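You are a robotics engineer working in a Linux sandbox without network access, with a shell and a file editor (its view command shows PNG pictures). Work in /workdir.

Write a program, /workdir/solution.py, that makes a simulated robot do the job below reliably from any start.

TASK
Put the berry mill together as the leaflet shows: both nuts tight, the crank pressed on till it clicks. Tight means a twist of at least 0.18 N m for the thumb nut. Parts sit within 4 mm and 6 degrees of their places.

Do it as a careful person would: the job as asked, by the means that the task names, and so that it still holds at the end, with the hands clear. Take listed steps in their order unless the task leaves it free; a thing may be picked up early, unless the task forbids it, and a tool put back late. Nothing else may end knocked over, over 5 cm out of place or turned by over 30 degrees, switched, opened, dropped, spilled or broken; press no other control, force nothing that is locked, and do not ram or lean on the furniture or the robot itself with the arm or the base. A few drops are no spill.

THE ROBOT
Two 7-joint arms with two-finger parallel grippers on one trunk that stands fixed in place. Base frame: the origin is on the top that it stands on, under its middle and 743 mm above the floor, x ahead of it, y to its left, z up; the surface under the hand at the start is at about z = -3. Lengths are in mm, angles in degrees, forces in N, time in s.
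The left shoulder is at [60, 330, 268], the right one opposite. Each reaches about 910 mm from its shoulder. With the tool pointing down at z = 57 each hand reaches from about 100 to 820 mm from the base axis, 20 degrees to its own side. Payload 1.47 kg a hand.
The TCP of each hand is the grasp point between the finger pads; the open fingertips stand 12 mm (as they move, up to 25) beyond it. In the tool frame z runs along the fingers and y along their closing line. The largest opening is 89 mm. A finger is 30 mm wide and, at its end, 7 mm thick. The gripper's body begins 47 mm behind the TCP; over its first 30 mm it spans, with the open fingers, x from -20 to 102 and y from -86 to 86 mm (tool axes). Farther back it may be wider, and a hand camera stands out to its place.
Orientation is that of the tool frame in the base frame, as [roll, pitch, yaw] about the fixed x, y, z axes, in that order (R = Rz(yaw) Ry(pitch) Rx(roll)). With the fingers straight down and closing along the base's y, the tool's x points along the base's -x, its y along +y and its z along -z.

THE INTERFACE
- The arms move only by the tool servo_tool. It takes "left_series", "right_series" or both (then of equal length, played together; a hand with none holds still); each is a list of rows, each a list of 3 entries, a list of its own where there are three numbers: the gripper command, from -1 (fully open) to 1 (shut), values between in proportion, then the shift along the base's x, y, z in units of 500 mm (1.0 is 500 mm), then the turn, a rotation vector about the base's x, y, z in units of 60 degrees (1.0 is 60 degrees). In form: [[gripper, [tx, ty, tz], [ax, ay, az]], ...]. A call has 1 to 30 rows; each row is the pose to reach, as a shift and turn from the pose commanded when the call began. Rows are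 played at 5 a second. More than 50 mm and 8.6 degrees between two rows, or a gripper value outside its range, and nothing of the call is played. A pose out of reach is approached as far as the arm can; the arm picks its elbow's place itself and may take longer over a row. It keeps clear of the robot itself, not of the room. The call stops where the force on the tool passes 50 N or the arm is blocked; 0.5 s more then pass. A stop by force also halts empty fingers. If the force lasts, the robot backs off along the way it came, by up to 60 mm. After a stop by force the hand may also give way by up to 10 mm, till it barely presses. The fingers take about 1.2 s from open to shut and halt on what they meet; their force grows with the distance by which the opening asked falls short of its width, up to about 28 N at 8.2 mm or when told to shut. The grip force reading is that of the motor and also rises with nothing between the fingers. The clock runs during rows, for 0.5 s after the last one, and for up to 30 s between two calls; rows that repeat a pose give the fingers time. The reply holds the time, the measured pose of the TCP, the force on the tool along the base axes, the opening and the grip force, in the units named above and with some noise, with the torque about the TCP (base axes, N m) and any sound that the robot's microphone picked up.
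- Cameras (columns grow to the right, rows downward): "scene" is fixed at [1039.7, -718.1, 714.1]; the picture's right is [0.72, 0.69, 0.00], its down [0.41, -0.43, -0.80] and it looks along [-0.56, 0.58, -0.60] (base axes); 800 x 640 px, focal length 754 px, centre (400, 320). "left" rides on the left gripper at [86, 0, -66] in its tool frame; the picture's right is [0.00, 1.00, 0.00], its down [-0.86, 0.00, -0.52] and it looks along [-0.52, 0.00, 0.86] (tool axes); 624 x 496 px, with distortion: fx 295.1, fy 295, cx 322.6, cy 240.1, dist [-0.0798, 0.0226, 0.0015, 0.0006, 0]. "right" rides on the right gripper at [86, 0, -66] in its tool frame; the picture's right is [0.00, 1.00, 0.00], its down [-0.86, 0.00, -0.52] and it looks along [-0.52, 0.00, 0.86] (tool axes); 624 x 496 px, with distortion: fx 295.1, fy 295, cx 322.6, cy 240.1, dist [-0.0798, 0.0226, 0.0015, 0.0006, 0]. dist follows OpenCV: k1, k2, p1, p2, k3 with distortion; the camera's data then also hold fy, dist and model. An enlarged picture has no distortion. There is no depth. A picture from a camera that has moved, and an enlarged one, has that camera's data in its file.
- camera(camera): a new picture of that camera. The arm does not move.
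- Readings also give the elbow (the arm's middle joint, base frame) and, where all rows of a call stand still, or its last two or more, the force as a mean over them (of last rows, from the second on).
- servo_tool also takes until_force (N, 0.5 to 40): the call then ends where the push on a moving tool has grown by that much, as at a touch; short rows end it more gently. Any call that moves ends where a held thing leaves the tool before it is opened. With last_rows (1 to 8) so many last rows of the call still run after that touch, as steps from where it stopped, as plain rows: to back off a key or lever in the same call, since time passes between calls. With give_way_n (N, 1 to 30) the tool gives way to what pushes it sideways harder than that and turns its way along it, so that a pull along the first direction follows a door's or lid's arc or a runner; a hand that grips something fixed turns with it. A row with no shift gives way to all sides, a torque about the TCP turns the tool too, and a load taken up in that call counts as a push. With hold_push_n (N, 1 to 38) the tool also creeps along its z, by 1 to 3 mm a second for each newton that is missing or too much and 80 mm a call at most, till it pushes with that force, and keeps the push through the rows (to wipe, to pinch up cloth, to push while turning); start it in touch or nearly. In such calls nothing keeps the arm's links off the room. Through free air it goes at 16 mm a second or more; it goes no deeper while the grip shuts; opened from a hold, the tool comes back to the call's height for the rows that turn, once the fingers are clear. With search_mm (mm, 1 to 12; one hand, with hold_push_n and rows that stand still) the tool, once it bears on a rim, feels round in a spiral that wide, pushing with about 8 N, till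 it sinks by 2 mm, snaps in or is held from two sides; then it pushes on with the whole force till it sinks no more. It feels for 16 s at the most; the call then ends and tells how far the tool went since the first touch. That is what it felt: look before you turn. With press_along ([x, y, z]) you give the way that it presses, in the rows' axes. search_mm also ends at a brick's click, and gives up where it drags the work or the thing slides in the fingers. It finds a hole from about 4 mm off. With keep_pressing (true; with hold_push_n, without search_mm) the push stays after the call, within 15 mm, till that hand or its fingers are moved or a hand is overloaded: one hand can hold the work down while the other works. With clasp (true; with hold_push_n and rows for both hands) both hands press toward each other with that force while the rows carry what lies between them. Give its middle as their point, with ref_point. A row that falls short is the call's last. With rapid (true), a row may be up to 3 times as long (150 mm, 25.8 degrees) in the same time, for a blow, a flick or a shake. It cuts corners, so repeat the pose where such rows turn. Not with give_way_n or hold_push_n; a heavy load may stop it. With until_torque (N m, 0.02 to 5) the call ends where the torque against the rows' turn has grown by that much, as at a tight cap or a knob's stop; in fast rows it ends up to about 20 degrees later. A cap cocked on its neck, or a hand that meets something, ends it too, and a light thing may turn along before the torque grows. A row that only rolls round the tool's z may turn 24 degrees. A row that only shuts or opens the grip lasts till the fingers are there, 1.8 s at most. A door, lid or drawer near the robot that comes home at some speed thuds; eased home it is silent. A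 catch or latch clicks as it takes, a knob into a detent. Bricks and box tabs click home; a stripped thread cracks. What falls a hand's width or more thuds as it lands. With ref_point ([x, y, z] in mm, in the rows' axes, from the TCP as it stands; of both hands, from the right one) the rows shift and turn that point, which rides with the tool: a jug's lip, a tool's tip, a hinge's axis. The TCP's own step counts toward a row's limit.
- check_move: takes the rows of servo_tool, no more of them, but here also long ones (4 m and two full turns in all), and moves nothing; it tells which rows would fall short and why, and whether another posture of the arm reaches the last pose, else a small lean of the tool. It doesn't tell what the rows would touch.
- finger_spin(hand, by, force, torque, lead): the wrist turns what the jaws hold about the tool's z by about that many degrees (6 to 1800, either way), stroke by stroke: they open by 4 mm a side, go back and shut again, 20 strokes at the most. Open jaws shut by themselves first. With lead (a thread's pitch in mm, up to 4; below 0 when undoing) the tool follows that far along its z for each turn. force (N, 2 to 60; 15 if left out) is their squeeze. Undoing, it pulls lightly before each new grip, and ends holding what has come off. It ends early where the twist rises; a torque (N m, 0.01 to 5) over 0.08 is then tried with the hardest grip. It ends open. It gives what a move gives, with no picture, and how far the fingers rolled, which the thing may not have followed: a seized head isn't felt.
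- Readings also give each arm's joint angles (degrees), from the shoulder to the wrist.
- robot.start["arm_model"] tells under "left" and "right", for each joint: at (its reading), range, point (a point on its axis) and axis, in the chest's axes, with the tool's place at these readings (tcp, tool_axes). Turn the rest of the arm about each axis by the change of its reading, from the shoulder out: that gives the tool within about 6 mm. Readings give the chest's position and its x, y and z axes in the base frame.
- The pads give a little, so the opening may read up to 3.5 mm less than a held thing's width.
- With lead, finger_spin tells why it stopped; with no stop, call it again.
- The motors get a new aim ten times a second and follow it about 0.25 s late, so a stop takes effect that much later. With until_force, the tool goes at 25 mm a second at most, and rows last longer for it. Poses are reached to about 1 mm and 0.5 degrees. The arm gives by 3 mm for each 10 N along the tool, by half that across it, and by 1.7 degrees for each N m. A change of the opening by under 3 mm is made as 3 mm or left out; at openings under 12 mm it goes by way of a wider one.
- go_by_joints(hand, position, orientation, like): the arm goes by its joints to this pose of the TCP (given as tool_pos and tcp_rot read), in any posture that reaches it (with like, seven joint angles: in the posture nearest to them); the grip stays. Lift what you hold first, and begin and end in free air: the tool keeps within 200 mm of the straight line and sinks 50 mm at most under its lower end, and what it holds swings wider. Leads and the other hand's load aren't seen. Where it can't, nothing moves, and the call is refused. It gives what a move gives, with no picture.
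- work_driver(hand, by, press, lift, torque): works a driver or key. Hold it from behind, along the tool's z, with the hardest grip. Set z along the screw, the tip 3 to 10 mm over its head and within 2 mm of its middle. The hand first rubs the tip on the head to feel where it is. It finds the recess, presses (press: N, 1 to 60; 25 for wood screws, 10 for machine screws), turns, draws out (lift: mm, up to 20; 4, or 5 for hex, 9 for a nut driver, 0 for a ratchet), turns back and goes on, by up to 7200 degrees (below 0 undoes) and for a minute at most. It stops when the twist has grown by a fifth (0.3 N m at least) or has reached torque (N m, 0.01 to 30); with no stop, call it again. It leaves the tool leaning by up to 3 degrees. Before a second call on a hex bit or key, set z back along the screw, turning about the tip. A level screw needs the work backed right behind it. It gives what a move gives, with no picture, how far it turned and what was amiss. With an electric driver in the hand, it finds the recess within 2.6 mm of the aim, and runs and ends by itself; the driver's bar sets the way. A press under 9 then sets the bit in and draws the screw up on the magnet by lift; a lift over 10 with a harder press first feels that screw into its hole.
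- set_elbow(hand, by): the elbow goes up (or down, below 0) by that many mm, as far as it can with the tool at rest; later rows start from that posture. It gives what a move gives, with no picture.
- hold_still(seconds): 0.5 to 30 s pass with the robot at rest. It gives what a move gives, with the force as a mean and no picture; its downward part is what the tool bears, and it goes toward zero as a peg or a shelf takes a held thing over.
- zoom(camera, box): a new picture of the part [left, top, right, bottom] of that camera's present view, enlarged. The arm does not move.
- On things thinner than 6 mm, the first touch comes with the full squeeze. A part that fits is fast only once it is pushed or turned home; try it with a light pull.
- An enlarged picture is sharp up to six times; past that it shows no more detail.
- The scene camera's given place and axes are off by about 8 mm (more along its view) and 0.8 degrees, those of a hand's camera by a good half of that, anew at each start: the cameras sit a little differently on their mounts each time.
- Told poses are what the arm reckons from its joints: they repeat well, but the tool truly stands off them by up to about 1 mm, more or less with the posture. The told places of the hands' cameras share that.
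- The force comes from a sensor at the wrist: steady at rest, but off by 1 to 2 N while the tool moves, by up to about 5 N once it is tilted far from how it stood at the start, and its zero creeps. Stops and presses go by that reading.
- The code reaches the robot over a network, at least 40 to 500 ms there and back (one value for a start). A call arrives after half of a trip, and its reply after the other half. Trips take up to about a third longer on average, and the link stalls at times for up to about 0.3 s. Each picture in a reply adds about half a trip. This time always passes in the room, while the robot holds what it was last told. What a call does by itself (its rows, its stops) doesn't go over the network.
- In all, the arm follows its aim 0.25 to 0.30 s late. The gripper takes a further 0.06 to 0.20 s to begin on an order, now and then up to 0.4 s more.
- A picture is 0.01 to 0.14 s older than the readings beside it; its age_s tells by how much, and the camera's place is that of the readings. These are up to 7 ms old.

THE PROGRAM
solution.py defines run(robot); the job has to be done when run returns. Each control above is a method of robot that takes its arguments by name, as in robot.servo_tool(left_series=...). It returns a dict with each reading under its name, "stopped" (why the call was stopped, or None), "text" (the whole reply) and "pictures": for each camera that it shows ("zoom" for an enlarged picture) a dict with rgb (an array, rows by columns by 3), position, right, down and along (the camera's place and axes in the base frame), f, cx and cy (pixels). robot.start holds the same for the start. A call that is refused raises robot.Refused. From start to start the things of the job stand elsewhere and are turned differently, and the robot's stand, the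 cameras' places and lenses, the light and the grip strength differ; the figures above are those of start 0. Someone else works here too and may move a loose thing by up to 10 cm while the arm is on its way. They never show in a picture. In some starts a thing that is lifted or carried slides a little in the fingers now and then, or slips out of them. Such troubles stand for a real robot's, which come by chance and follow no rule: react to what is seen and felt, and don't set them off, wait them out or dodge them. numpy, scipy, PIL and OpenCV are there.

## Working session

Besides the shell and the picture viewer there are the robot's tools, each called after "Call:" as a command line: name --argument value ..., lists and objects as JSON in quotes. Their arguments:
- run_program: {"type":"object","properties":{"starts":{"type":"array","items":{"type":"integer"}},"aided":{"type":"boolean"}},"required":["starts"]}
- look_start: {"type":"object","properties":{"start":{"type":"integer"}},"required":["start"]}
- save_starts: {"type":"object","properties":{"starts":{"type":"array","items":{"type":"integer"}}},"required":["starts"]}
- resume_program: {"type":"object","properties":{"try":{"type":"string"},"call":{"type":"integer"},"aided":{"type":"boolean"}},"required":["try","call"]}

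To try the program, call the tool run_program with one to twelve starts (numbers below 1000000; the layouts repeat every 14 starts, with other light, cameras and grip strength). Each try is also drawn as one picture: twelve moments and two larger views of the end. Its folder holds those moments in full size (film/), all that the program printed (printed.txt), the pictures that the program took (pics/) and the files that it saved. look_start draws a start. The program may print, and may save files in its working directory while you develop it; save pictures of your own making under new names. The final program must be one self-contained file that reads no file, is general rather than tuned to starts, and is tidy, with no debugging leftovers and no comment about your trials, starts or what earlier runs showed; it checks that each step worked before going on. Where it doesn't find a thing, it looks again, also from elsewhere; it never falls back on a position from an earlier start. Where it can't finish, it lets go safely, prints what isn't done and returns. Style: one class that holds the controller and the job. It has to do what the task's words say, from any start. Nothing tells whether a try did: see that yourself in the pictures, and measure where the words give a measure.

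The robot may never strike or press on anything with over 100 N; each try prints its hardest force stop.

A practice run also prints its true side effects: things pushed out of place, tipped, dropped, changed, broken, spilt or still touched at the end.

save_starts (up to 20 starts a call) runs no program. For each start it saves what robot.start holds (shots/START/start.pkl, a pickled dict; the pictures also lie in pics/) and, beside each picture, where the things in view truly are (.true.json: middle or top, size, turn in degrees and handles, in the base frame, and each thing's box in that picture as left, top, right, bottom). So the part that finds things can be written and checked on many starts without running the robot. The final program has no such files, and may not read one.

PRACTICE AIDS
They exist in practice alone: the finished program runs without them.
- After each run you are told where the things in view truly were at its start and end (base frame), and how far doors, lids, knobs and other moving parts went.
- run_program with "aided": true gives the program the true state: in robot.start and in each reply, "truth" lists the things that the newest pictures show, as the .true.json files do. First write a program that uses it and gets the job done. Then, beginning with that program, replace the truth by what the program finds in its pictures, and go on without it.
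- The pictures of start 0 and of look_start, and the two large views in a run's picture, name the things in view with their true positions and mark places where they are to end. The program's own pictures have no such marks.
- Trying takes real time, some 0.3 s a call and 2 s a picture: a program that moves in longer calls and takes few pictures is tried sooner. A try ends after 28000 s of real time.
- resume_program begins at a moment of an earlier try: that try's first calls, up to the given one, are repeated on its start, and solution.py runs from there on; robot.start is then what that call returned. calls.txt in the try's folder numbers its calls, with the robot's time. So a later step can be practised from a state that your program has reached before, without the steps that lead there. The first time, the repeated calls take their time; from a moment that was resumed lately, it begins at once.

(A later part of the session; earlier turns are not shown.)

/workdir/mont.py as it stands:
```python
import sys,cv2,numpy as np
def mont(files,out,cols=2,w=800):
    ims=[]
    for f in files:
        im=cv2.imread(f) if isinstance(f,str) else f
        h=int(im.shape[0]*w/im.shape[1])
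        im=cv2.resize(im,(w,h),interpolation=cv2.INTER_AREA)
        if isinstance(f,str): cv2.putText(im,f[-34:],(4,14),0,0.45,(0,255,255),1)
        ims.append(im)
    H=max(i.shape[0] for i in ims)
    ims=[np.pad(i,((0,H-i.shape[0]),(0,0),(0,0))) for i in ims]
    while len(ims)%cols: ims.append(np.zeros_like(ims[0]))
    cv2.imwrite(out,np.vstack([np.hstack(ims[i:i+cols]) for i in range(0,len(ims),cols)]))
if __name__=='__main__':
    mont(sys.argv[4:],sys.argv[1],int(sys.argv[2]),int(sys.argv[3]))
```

```bash
cd /workdir && cat lg.sh sh.sh && grep -n "not where" runs/046_start2820/dev.txt | head; cat src/f_look.py
```

```text
#!/bin/bash
# lg.sh RUN : short digest of each start's log
for d in $(ls -d runs/$1_start* | sort -t t -k3 -n); do echo "## $d"; grep -E "^(END|Trouble|Giving|Not done|The mill|LAY|[A-Za-z]*Error|.*REFUSED)|FAIL" $d/dev.txt | grep -v "^sight.*FAIL" | uniq -c | sed 's/^ *1 //; s/^ *//' | cut -c1-${2:-130}; done
#!/bin/bash
# sh.sh RUN_startS PATTERN NTH BEFORE AFTER : short log excerpt
f=runs/$1/dev.txt; n=$(grep -n "$2" $f | sed -n "${3}p" | cut -d: -f1)
sed -n "$((n-$4)),$((n+$5))p" $f | sed -E "s/ q \[[^]]*\]//; s/sup \[[^]]*\] //; s/\{'until_f': ([0-9.]+)\}/uf\1/; s/stopped in row [0-9]+ \([a-z ]+\): //; s/, /,/g" | cut -c1-${6:-130}
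314:sight #83 nut FAIL the nut is not where it was moved 0.0 0.0 sup [0.45, 0.94, 0.23, 0.22, 0.17, 0.91] agr [0.31 1.  ] err [-0.5  0.6 -0.3] yaw -21.9 tilt 0
315:Trouble: the nut is not where it was.
322:sight #86 nut FAIL the nut is not where it was moved 0.5 0.0 sup [0.45, 0.94, 0.96, 0.4, 0.18, 0.37] agr [0.25 1.  ] err [ 0.  -0.3  0.4] yaw -35.0 tilt 0
323:Trouble: the nut is not where it was.
332:sight #90 nut FAIL the nut is not where it was moved 0.0 0.0 sup [0.48, 0.93, 0.94, 0.3, 0.93, 0.94] agr [0.24 1.  ] err [-0.3  0.3  0.1] yaw -28.3 tilt 0
333:Trouble: the nut is not where it was.
342:sight #94 nut FAIL the nut is not where it was moved 0.0 0.0 sup [0.47, 0.95, 0.22, 0.16, 0.24, 0.97] agr [0.26 1.  ] err [-0.4  0.3 -0.1] yaw -23.4 tilt 0
343:Trouble: the nut is not where it was.

    # ----------------------------------------------------------- looking

    def look(self, camera, target=None, radius=0.0):
        """An undistorted picture; with a target, enlarged to show that far around it."""
        lens = self.robot.start["pictures"][camera]
        size = np.array(lens["rgb"].shape[1::-1])
        low, high = np.zeros(2), size
        if target is not None:
            local = apply(inverse(self.camera(camera)), target)
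            slope = local[:2] / max(local[2], 1)
            spot = slope * (1 - 0.06 * min(slope @ slope, 2)) * lens["f"] + (lens["cx"], lens["cy"])
            half = size * np.clip(lens["f"] * radius / max(local[2], 1) / size[1], 0.1, 0.5)
            low = np.clip(spot - half, 0, size - 2 * half)
            high = low + 2 * half
        picture = self.call("zoom", camera=camera, box=[int(edge) for edge in (*low, *high)])["pictures"]["zoom"]
        robot = np.vstack([self.figure(hand, loaded=False) for hand in HANDS])
        view = make_view(camera, picture, self.mounts[camera], robot)
        if target is None and len(self.tints[camera]) < 7:
            tint = table_tint(view, self.table)
            self.tints[camera] += [] if tint is None else [tint]
        view.table = self.table_colour(camera)
        return view

    def look_at(self, hand, shape, place):
        return self.look(hand, apply(place, shape.middle), 1.2 * shape.radius + 50)

    def camera(self, hand):
        return self.tool(hand) @ CAMERA_MOUNT @ self.mounts[hand]

    def table_colour(self, camera):
        return np.median(self.tints[camera] or sum(self.tints.values(), []), axis=0)

    def viewpoints(self, hand, target, distance, headings, dips, screens):
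        """Free poses from which the hand's camera sees the target past the screens, the easiest first."""
        options = []
        for heading, dip in itertools.product(headings, dips):
            tool = looking_at(target, distance, heading, dip)
            eye = (tool @ CAMERA_MOUNT)[:3, 3]
            if (lowest(tool[None], self.gear(hand))[0] > self.floor
                    and cast(screens, eye, (target - eye)[None])[0][0] > 0.92):
                options.append(Record(chain=tool[None], opening=self.width(hand), cost=abs(dip - dips[0]) / 30))
        options = self.free_ways(hand, options, self.bodies(), 25)
        return sorted(options, key=lambda option: option.cost + self.effort(hand, option.joints[0]))

    def effort(self, hand, joints):
        return np.linalg.norm((joints - self.joints(hand)) * JOINT_WEIGHTS) / 150

    def go_to_see(self, hand, target, distance, headings=range(0, 360, 30), dips=STEEP_DIPS, screens=()):
        """Brings the hand's camera to bear on the target; tells whether that could be done."""
        for option in self.viewpoints(hand, np.asarray(target, float), distance, headings, dips, screens)[:2]:
            self.make_way_for(hand)
            if self.travel(hand, option.joints[0], needed=False):
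                return True
        return False

    def hand_facing(self, shape, place, others):
        """A hand whose camera has a clear, close view of the shape at the place as it stands, or None."""
        for hand in HANDS:
            ray = apply(place, shape.middle) - self.camera(hand)[:3, 3]
            if (np.linalg.norm(ray) < 480 and unit(ray)[2] < -0.7 and unit(ray) @ self.camera(hand)[:3, 2] > 0.75
                    and agreement(self.look_at(hand, shape, place), shape, place, others)[1] > 0.97):
                return hand
        return None

    def go_round(self, target, distance, dips, screens, hand=None):
        """Yields a hand that sees the target, each time from another side; one that is named first stays put."""
        used = []
        for _ in range(3):
            if used or hand is None:
                headings = [each for each in range(0, 360, 30) if all(abs(wrap(each - old)) > 55 for old in used)]
                hands = sorted(HANDS, key=lambda each: (
                    np.linalg.norm(target - shoulder(each)) + 500 * self.parked(each)))
                hand = next((each for each in hands for more in (0, 60, 140)
                             if self.go_to_see(each, target, distance + more, headings, dips, screens)), None)
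            if hand is None:
                return
            used.append(bearing(target - self.camera(hand)[:3, 3]))
            dips = LOW_DIPS
            yield hand

    def sweep(self, hand, spots):
        """Adds overviews of the table around the spots, given for the right hand."""
        for x, y in spots:
            if self.go_to_see(hand, (x, y * SIDE[hand], self.table), 480):
                self.views.append(self.look(hand))

    # ---------------------------------------------------------- the room

    def find_room(self):
        """Finds the leaflet, and the wall that it stands against; the wrists turn for more views if need be."""
        things = self.bodies()[len(self.room):]
        for hand, angle in (*itertools.product(HANDS, (50, -100)), (None, 0)):
            score, place = find_leaflet(self.views, self.table, fixtures(self.table)[1:] + things)
            if score > 4.2 or self.leaflet:
                break
            if hand is None:
                raise RuntimeError("the leaflet is not to be seen")
            self.glide(hand, self.aim[hand] @ turn(Z, angle))
            self.views += [self.look(hand), self.look("scene")]
        guesses = [place] if self.leaflet is None else [
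            start @ shift(y=back) for start in (place, self.leaflet.place) for back in (0, -35, -70)]
        self.leaflet = max((fit_leaflet(self.views, guess, self.table, things) for guess in guesses),
                           key=lambda fit: fit.support)
        self.room = fixtures(self.table) + [(build(LEAFLET.solids, self.leaflet.scale), self.leaflet.place)]
        self.wall = find_table_end(self.views, self.leaflet.place, self.room[1:])
        taken_up = (apply(inverse(self.wall), self.first_figure[:, :3])[:, 1] + self.first_figure[:, 3]).max()
        self.room.append((build([box((-3000, 3000), (max(taken_up, 10), 900), (-5, 2000), WHITE)]), self.wall))
        self.outline = table_outline(self.views, self.table)
        for hand in HANDS:
            self.choose_rest(hand)

    # ------------------------------------------------------- calibrating

    def study_frame(self, hand):
        """Enlarged views of the frame from several sides and distances, and in several parts of the picture."""
        frame, studies = self.frame, []
        middle, facing = apply(frame.place, frame.shape.middle), bearing(frame.place[:3, 0])
        stands = [(35, 65, 250, 0), (125, 50, 330, 130), (215, 70, 450, -220), (305, 55, 260, 0)]
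        spares = [(80, 70, 450, 200), (260, 70, 260, 0), (170, 60, 300, -100), (350, 60, 400, 150)]
        for number, (side, dip, distance, aside) in enumerate(stands + spares):
            if number >= len(stands) and len(studies) >= len(stands):
                break
            target = middle + apply(turn(Z, facing + side), (0, aside, 0))
            if self.go_to_see(hand, target, distance, facing + side + np.array([0, 20, -20, 45, -45]), (dip, 60, 45)):
                self.views.append(self.look(hand))
                studies.append(self.look(hand, middle, 150))
        return studies

    def sightings(self, studies):
        """For each view that shows the frame well, where its corners lie in the picture."""
        frame, seen = self.frame, []
        for view in studies:
            turns = [spun(frame.shape, frame.place, yaw) for yaw in (-6, -3, 0, 3, 6)]
            rough = match([view], frame.shape, turns, 40, ())[1]
            ray = apply(rough, frame.shape.middle) - view.place[:3, 3]
            fits = [refine([view], frame.shape, start, (10, 10, 20, 1.5, 1.5, 3), reaches=WIDE_REACHES)
                    for start in [frame.place] + [moved(rough, share * ray) for share in (-0.04, 0, 0.04, 0.08)]]
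            place, support = max(fits, key=lambda fit: fit[1])
            if support > 0.62:
                seen.append((view, project(view, apply(inverse(view.place) @ place, frame.shape.corners[::5]))))
        if not all(sum(view.camera == hand for view, _ in seen) >= 2 for hand in HANDS):
            raise RuntimeError("the frame was not seen well enough")
        return seen

    def calibrate(self, studies, post=None):
        """Finds the hand cameras' true mounts, the mill's scale and the table's height from views of the frame
        and, once it has been felt, the height of its posts."""
        seen, start, corners = self.sightings(studies), self.frame.place, build(FRAME.solids).corners[::5]
        spreads = np.r_[30, 30, 10, 5, 0.05, np.tile((5, 5, 7, 0.6, 0.6, 0.6), 2)]

        def mount(numbers, hand):
            return nudge(numbers[5:].reshape(2, 6)[HANDS.index(hand)])

        def placed(numbers):
            return shift(*start[:2, 3]) @ shift(*numbers[:3]) @ turn(Z, bearing(start[:3, 0]) + numbers[3])

        def misses(numbers):
            scale = USUAL_SCALE + numbers[4]
            points = apply(placed(numbers), corners * scale)
            felt = 0.0 if post is None else numbers[2] + POST_HEIGHT * scale - post
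            return np.concatenate([numbers / spreads / 2, np.full(20, 2 * felt)] + [
                (project(view, apply(inverse(view.told @ mount(numbers, view.camera)), points)) - spots).ravel() / 2
                for view, spots in seen])

        numbers = optimize.least_squares(misses, np.zeros(len(spreads)), loss="soft_l1", x_scale=spreads).x
        self.mounts.update({hand: mount(numbers, hand) for hand in HANDS})
        self.table, self.scale = numbers[2], USUAL_SCALE + numbers[4]
        self.frame.place, self.frame.shape = placed(numbers), build(FRAME.solids, self.scale)
        for view in self.views + studies:
            view.place, view.table = view.told @ self.mounts[view.camera], self.table_colour(view.camera)

    def feel_post(self):
        """The height of the frame's posts, by a touch with the shut fingers."""
        tops = [self.frame.place @ self.sized(shift(x, y, POST_HEIGHT)) for x in (-62, 62) for y in (-43, 43)]
        touches = [top @ facing_down(heading) @ shift(z=-fingertip(0)) for top in tops for heading in range(0, 360, 45)]
        ways = [way for hand in HANDS for way in self.free_ways(hand, [
            Record(chain=np.array([moved(at, 75 * Z), moved(at, 28 * Z)]), opening=0.0, cost=2.0 * self.parked(hand))
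            for at in touches], self.bodies())]
        hand = self.begin(cheapest(ways)).hand
        above = self.aim[hand]
        self.way_out[hand] = [above]
        self.glide(hand, moved(above, -45 * Z))
        touched = self.touch(hand, moved(above, -100 * Z), speed=15, force=4)
        height = self.unloaded(hand)[2, 3] - fingertip(0)
        self.withdraw(hand)
        self.set_grip(hand, WIDEST)
        if not touched or abs(height - POST_HEIGHT * self.scale) > 22:
            raise RuntimeError("the frame's post was not where it was seen")
        return height

    # ------------------------------------------------------ finding things

    def add(self, kind, place, seat=None):
        self.things.append(Record(kind=kind, shape=build(kind.solids, self.scale), place=place, seat=seat,
                                  seats=None, grip=None, hold=None, lost=False, tried=[]))
        return self.things[-1]

    def place_at(self, thing, place):
        """Notes a thing's new place; what sits in the frame goes with it."""
        thing.place, thing.lost = place, False
        for part in self.mill() if thing is self.frame else ():
            part.place, part.lost = place @ self.sized(part.seat), False

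    def right_way_round(self, kind, views, place):
        """Some things look nearly the same turned about; their marks tell which way they lie."""
        if not kind.marks:
            return place
        marks, shape = build(kind.marks, self.scale), build(kind.solids, self.scale)
        return max((place, settle(views, shape, place @ turn(Z, 180), (), 3.0).place), key=lambda each: refine(
            views, marks, each, np.full(6, 0.3), [(shape, each)], (3, 2))[1])

    def candidates(self, kind, view, spot, level, faces, masks):
        """Fits of such a thing to the view, near the spot and lying on each of the faces, the best first."""
        shape, fits = build(kind.solids, self.scale), []
        for down, flips in faces:
            score, place = search([view], kind, shape, down, level, spot, masks)
            if score > 0.25:
                fit = settle([view], shape, place, self.scenery())
                fits.append(Record(rating=fit.rating * score ** 0.3, place=fit.place, flips=flips))
        return by_evidence([view], shape, fits)

    def guesses(self, kind, faces, refuted=()):
        """Places where the overviews show something like a thing of the kind, one for each spot, the best first."""
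        shape, others, found = build(kind.solids, self.scale), self.scenery(), []
        level = self.table + shape.middle[2] - shape.corners[:, 2].min()
        for spot in likely_spots(self.views, shape, others, (400, 0, level), 800):
            room = body_gaps(spot[None, None], [0.0], others)[0]
            if (len(found) < 7 and inside(self.outline, spot) > 0 and room > 6
                    and all(np.linalg.norm(spot - each) > 20 for each in refuted)):
                found.append(best_of(fit for view in nearest_views(self.views, spot, others)
                                     for fit in self.candidates(kind, view, spot, self.table, faces, others)))
                found[-1].rating *= min(1, 0.4 + room / 40)
        return [fit.place for fit in sorted(found, key=lambda fit: -fit.rating) if fit.rating > 0]

    def examine(self, kind, guess, disturbed):
        """Fits such a thing to a close view of a guessed place; to views from two sides if it may lie anyhow."""
        shape, others, views, fits = build(kind.solids, self.scale), self.scenery(), [], []
        middle, level = apply(guess, shape.middle), bottom(shape, guess)
        masks = [body for body in others if not disturbed or body[0].stuff[0] in (shape.stuff[0], ROBOT)]
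        facing = self.hand_facing(shape, guess, others)
        for hand in self.go_round(middle, 240 + shape.radius, STEEP_DIPS, others, facing):
            views.append(self.look_at(hand, shape, fits[0].place if fits else guess))
            if fits:
                fits = by_evidence(views, shape, [perch(views, shape, fit.place, others) for fit in fits])
                break
            fits = [fit for fit in self.candidates(kind, views[0], middle, level, kind.faces, masks)
                    if fit.rating > 0.12]
            doubt = disturbed or any(fit.flips and fit.evidence > 0.9 * fits[0].evidence for fit in fits)
            if not fits or fits[0].rating > SURE and not doubt:
                break
        best = best_of(fits[:1])
        if best.rating > FAIRLY_SURE:
            best.place = self.right_way_round(kind, views, best.place)
        return best

    def find(self, kind, last=None, thoroughly=True):
        """The place of a thing of the kind that is not yet known, or that is lost since it was at the last place.
        A thorough search takes new overviews if need be."""
        shape, disturbed = build(kind.solids, self.scale), last is not None
        sweeps = [(hand, [last[:2, 3] * (1, SIDE[hand])]) for hand in sorted(HANDS, key=self.parked) if disturbed]
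        sweeps += [(hand, spots) for spots in (OVERVIEWS, FURTHER_OVERVIEWS) for hand in HANDS if thoroughly]
        fits, refuted = [], []
        for hand, spots in [(None, [])] + sweeps:
            self.sweep(hand, spots)
            faces = [face for face in kind.faces if disturbed or hand or not face[1]]
            guesses = self.guesses(kind, faces, refuted)[:3]
            refuted += [apply(guess, shape.middle) for guess in guesses]
            for guess in guesses[:1] + [last] * (disturbed and hand is None) + guesses[1:]:
                fits.append(self.examine(kind, guess, disturbed))
                if fits[-1].rating > SURE:
                    return fits[-1].place
            if hand and best_of(fits).rating > FAIRLY_SURE:
                return best_of(fits).place
        raise RuntimeError(f"the {kind.name} is not to be seen")

    def find_part(self, kind, thoroughly=True):
        place = self.find(kind, thoroughly=thoroughly)
        for part, offset in IN_CRADLE if kind is FULL_CRADLE else [(kind, np.eye(4))]:
            self.add(part, place @ self.sized(offset))

    def find_again(self, thing):
        """Looks for a thing that is not where it was believed to be."""
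        last = thing.place
        if thing.seats and np.linalg.norm((last - self.frame.place)[:2, 3]) < 110:
            self.check_seat(thing)
            if not thing.lost:
                return
        sought = thing.kind
        if thing is self.frame:
            sought = kind("frame", [Record(corners=apply(part.seat, each.corners), stuff=each.stuff, smooth=each.smooth)
                                    for part in self.mill() for each in part.kind.solids])
            for part in self.mill():
                part.lost = True
        self.views = [self.look(camera) for camera in CAMERAS]
        place = self.find(sought, last)
        if thing is self.frame and apart(place, last)[1] > 90:
            place = place @ turn(Z, 180)
        self.place_at(thing, place)

    def look_around(self):
        self.views = [self.look(camera) for camera in CAMERAS[::-1]]
        self.find_room()
        for hand in HANDS[::-1]:
            self.sweep(hand, OVERVIEWS)
        self.find_room()

    def survey(self):
        """Finds the room, the frame and the loose parts, and calibrates the cameras on the way."""
        self.persist(self.look_around, attempts=2)
        self.floor = 150.0
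        self.frame = self.add(FRAME, np.eye(4), seat=np.eye(4))
        self.persist(self.measure_mill, attempts=4)
        self.find_room()
        missing = [HOPPER, PAN, FULL_CRADLE, CRANK, CAP, CAP, NUT, NUT]
        for kind in list(missing):
            with contextlib.suppress(*self.mishaps):
                self.find_part(kind, thoroughly=False)
                missing.remove(kind)
        for kind in missing:
            self.persist(self.find_part, kind, attempts=2)
        self.views, self.floor = [], self.table + 105

    def measure_mill(self):
        """Finds the frame and takes from it the mill's scale, the table's height and the cameras' mounts."""
        self.frame.lost, self.frame.seat = True, None
        try:
            guesses = self.guesses(FRAME, FRAME.faces)
            if not guesses:
                raise RuntimeError("the frame is not to be seen")
            self.frame.place, self.frame.lost = guesses[0], False
            studies = [view for hand in sorted(HANDS, key=self.parked) for view in self.study_frame(hand)]
            self.calibrate(studies)
            self.frame.place = self.right_way_round(FRAME, studies, self.frame.place)
            self.calibrate(studies, self.feel_post())
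        except RuntimeError:
            self.views = [self.look("scene")]
            for hand in HANDS:
                self.sweep(hand, OVERVIEWS + FURTHER_OVERVIEWS)
            raise
        finally:
            self.frame.lost, self.frame.seat = False, np.eye(4)

    # --------------------------------------------------- keeping track

    def sight(self, hand, thing, spread):
        """Puts a thing's place right by a close view, unless it is hidden; breaks off if it is not there."""
        view, others = self.look_at(hand, thing.shape, thing.place), self.scenery(thing)
        shown = agreement(view, thing.shape, thing.place, others)[1]
        fit = track([view], thing.shape, thing.place, others, spread)
        if shown > 0.2 and fit.rating < STILL_THERE:
            self.miss(thing, "is not where it was")
        if shown > 0.2 or shown > 0.08 and fit.rating > SURE:
            self.place_at(thing, fit.place)

    def check_neighbours(self, hand):
        """Breaks off if a loose thing in view has left its place."""
        view = self.look(hand)
        for thing in self.loose():
            if thing is not self.load[hand]:
                suits, shown = agreement(view, thing.shape, thing.place, self.scenery(thing))
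                if shown > 0.8 and suits < 0.25:
                    self.miss(thing, "has been moved")

    def check_hold(self, hand):
        """Sees how the part lies in the fingers now; breaks off if it is gone."""
        thing, tool = self.load[hand], self.tool(hand)
        view, others = self.look_at(hand, thing.shape, thing.place), self.scenery(thing)
        pads = tool @ shift(z=fingertip(self.width(hand)) - 8)
        starts = [pads @ slip @ inverse(pads) @ thing.place for slip in SLIPS]
        starts += [moved(thing.place, sag * (tool[2, 1] * tool[:3, 1] - Z)) for sag in (12, 18)]
        fits = [refine([view], thing.shape, start, (3, 0.6, 3, 0.7, 4, 0.7), others, WIDE_REACHES[1:], pads)
                for start in starts]
        place, support = max(fits, key=lambda fit: (
            fit[1] + 0.1 * (fit is fits[0]) - sum(apart(fit[0], thing.place)) / 150))
        if support * suitability([view], thing.shape, place, others) < STILL_THERE:
            self.feel_hold(hand)
            raise RuntimeError(f"the {thing.kind.name} lies askew in the fingers")
        thing.place, thing.hold = place, inverse(tool) @ place

    def note_seated(self, thing):
        thing.seat = inverse(self.frame.place) @ thing.place
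        thing.seat[:3, 3] /= self.scale

    def check_seat(self, thing, hand=None):
        """Tells whether a part sits in a seat that it was meant for, and notes where it is or that it is lost."""
        frame, kind, shape, views = self.frame, thing.kind, thing.shape, []
        thing.seat, thing.lost = None, True
        meant = frame.place @ self.sized(thing.seats[len(thing.seats) // 2])
        outward = unit(np.subtract(*kind.way[-2:])) * kind.play[:3]
        for camera in self.go_round(apply(meant, kind.grips[0].tips * self.scale), 230, LOW_DIPS, self.scenery(), hand):
            views.append(self.look_at(camera, shape, meant))
            fit = track(views, frame.shape, frame.place, self.scenery(frame), 2.0)
            if fit.rating > SURE:
                self.place_at(frame, fit.place)
            others = self.scenery(thing)
            goal = max((frame.place @ self.sized(seat) for seat in thing.seats), key=lambda goal: sum(
                np.prod(agreement(view, shape, goal, others)) for view in views))
            snug = [refine(views, shape, goal @ pose(share * outward), kind.play, others, WIDE_REACHES[2:], goal)
                    for share in (0, 0.4, 0.8)]
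            free = [refine(views, shape, moved(goal, lift * Z), (4, 4, 4, 5, 5, 5), others, WIDE_REACHES)
                    for lift in (0, 10, 20)]
            place, support = max(snug + [(place, support - 0.1) for place, support in free], key=lambda fit: fit[1])
            thing.lost = support * suitability(views, shape, place, others) < STILL_THERE
            if not thing.lost:
                thing.place, off = place, gap(np.eye(4), inverse(goal) @ place)
                if (abs(off) < np.maximum(kind.play, kind.blur)).all():
                    thing.place = goal @ nudge(np.clip(off, -kind.play, kind.play))
                    self.note_seated(thing)
                    return True
        return False
```

```bash
cd /workdir && sed -n 305,360p runs/046_start2820/dev.txt | sed -E "s/ q \[[^]]*\]//" | cut -c1-170; cat ck.py | head -40; python ck.py 046_start2820 83 86 90r 94r
```

```text
 . 300 servo {'until_f': 3.0} STOP l [258.3, 252.6, 157.5] F [0.0, -1.9, 0.7] w 23.5  ['stopped in row 2 (left hand): touch']
thread True
 . 301 servo   l [258.9, 251.6, 157.7] F [-0.3, 0.0, 0.3] w 40.8  
 . 302 servo   l [259.6, 252.7, 217.2] F [-0.2, 0.0, 0.4] w 40.8  
 . 303 servo   l [259.6, 252.7, 217.1] F [-0.4, -0.1, 0.4] w 50.8  
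 . 304 go_by   l [260.1, 261.3, 252.8] F [-0.3, 0.0, 0.2] w 50.8  
 . 305 go_by   l [260.6, 252.5, 278.9] F [-0.3, -0.1, 0.3] w 50.8  
begin left cost 0.8 open 51 z [-0.01 -0.   -1.  ]
neigh #82 []
sight #83 nut FAIL the nut is not where it was moved 0.0 0.0 sup [0.45, 0.94, 0.23, 0.22, 0.17, 0.91] agr [0.31 1.  ] err [-0.5  0.6 -0.3] yaw -21.9 tilt 0
Trouble: the nut is not where it was.
 . 308 go_by   l [280.2, 215.7, 254.2] F [-0.2, 0.1, 0.5] w 50.8  
seatview #84 lost False [-0.4  0.8  8.8  0.1  0.1 -2.7]
check_seat nut ok sup [0.33, 0.9, 0.89, 0.57, 0.93, 0.4] off [-0.4  0.8  8.8  0.1  0.1 -2.7] err [ 0.  -0.3  0.9] yaw -35.0 tilt 0
 . 310 go_by   l [258.3, 251.9, 279.8] F [-0.3, -0.3, 0.4] w 50.8  
begin left cost 0.9 open 51 z [ 0. -0. -1.]
neigh #85 []
sight #86 nut FAIL the nut is not where it was moved 0.5 0.0 sup [0.45, 0.94, 0.96, 0.4, 0.18, 0.37] agr [0.25 1.  ] err [ 0.  -0.3  0.4] yaw -35.0 tilt 0
Trouble: the nut is not where it was.
 . 313 go_by   l [279.9, 216.0, 253.2] F [-0.2, 0.1, 0.4] w 50.8  
seatview #87 lost False [-0.7  1.1  9.4  0.1  0.1 -3.3]
 . 315 go_by   l [301.0, 252.8, 253.2] F [-0.4, -0.3, 0.3] w 50.8  
seatview #88 lost False [-0.2  0.3  8.2  0.   0.1  3.9]
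check_seat nut ok sup [0.55, 0.91, 0.91, 0.59, 0.92, 0.34] off [-0.2  0.3  8.2  0.   0.1  3.9] err [-0.3  0.3  0.1] yaw -28.3 tilt 0
 . 317 go_by   l [257.6, 252.6, 279.3] F [-0.3, -0.2, 0.2] w 50.8  
begin left cost 0.9 open 51 z [ 0.01 -0.   -1.  ]
neigh #89 []
sight #90 nut FAIL the nut is not where it was moved 0.0 0.0 sup [0.48, 0.93, 0.94, 0.3, 0.93, 0.94] agr [0.24 1.  ] err [-0.3  0.3  0.1] yaw -28.3 tilt 0
Trouble: the nut is not where it was.
 . 320 go_by   l [279.6, 216.0, 253.2] F [-0.5, -0.2, 0.5] w 50.8  
seatview #91 lost False [-0.8  1.1  9.4  0.1  0.1 -2.6]
 . 322 go_by   l [300.9, 252.8, 253.2] F [-0.4, -0.3, 0.1] w 50.8  
seatview #92 lost False [-0.2  0.3  8.2  0.   0.1  8.8]
check_seat nut ok sup [0.58, 0.92, 0.91, 0.56, 0.91, 0.32] off [-0.2  0.3  8.2  0.   0.1  8.8] err [-0.4  0.3 -0.1] yaw -23.4 tilt 0
 . 324 go_by   l [258.0, 252.5, 279.1] F [-0.2, -0.2, 0.3] w 50.8  
begin left cost 0.9 open 51 z [ 0.01 -0.   -1.  ]
neigh #93 []
sight #94 nut FAIL the nut is not where it was moved 0.0 0.0 sup [0.47, 0.95, 0.22, 0.16, 0.24, 0.97] agr [0.26 1.  ] err [-0.4  0.3 -0.1] yaw -23.4 tilt 0
Trouble: the nut is not where it was.
 . 327 go_by   l [279.5, 216.6, 252.4] F [-0.2, 0.3, 0.3] w 50.8  
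seatview #95 lost False [-0.9  1.3  9.7  0.1  0.1  8.4]
 . 329 go_by   l [299.8, 252.8, 253.0] F [-0.1, -0.3, 0.4] w 50.8  
seatview #96 lost False [-0.3  0.2  8.3  0.   0.1 -3.9]
check_seat nut ok sup [0.56, 0.91, 0.91, 0.58, 0.91, 0.31] off [-0.3  0.2  8.3  0.   0.1 -3.9] err [-0.1  0.3  0.2] yaw -36.1 tilt 0
 . 331 go_by   l [258.3, 252.5, 279.2] F [-0.3, 0.0, 0.4] w 50.8  
begin left cost 0.9 open 51 z [ 0.01 -0.   -1.  ]
neigh #97 []
sight #98 nut ok moved 0.5 3.8 sup [0.46, 0.96, 0.96, 0.34, 0.18, 0.96] agr [0.38 1.  ] err [0.3 0.5 0.3] yaw -39.9 tilt 0
 . 334 servo   l [258.9, 253.1, 218.6] F [-0.3, -0.2, 0.4] w 50.8  
sight #99 nut ok moved 0.5 0.8 sup [0.5, 0.29, 0.33, 0.3, 0.25, 0.51] agr [0.42 1.  ] err [-0.1  0.2  0.4] yaw -40.6 tilt 0
 . 336 servo {'until_f': 8}  l [258.6, 252.4, 159.1] F [-0.3, 0.0, 0.4] w 50.8  
sight #100 nut ok moved 0.3 0.4 sup [0.94] agr [0.79 1.  ] err [0.1 0.  0.3] yaw -41.0 tilt 0
 . 338 servo   l [258.6, 252.6, 159.3] F [0.0, 1.2, 0.4] w 25.5  
 . 339 finge {'by': 170.0, 'force': 15, 'torque': 0.3, 'lead': 1.0}  l [258.5, 252.5, 158.7] F [-0.4, 0.0, 0.4] w 38.5  
 . 340 servo   l [258.3, 252.2, 158.2] F [-0.5, -0.2, 0.5] w 38.5  
 . 341 finge {'by': 170.0, 'force': 15, 'torque': 0.3, 'lead': 1.0}  l [258.3, 252.2, 157.8] F [-0.2, -0.2, 0.3] w 38.5  
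exec(open('solution.py').read())
import sys,glob
from mont import mont
def rec(run,n):
    D=pickle.load(open(glob.glob(f'runs/{run}/chk/{n:03}.pkl')[0],'rb'));r=D['raw'];p=dict(r['picture']);p['rgb']=cv2.imdecode(p['rgb'],1)
    v=make_view(r['camera'],p,r['mount'],r['balls']);v.table=r['table'];v.rgb=p['rgb']
    D=Record(**D);D.v=v;D.k=KINDS[D.kind];D.shape=build(D.k.solids,D.scale)
    D.oth=fixtures(D.table)[1:]+[(build(LEAFLET.solids,D.leaf[1]),D.leaf[0])]+[(build(KINDS[k].solids,D.scale),q) for k,q in D.others]
    D.T=[t for t in r['truth'] or [] if NAMES.get(t['name']) is D.k];D.n=n
    return D
def err(D,place):
    c=apply(place,D.shape.middle)
    return min((c-t['centre'] for t in D.T),key=np.linalg.norm).round(1) if D.T else None
def draw(v,bodies,others=()):
    im=np.sqrt(v.rgb[...,::-1]*255.).astype(np.uint8).copy()
    for sh,p in bodies:
        loc=inverse(v.place)@p;pts,n=edge_points(v,sh,loc,list(others),5.)
        for q in project(v,apply(loc,pts)): cv2.circle(im,(int(q[0]*8),int(q[1]*8)),7,(0,255,255),-1,shift=3)
    return im
if __name__=='__main__' and len(sys.argv)>2 and sys.argv[0]=='ck.py':
    ims=[]
    for n in sys.argv[2:]:
        D=rec(sys.argv[1],int(n.rstrip('br')));im=draw(D.v,[] if n[-1]=='r' else [(D.shape,D.before if n[-1]=='b' else D.after)],D.oth);cv2.putText(im,f'{n} {D.tag}',(4,20),0,.7,(255,255,0),2);ims.append(im)
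    mont(ims,'v/a.png',2 if len(ims)<5 else 3,624 if len(ims)<5 else 450)
```

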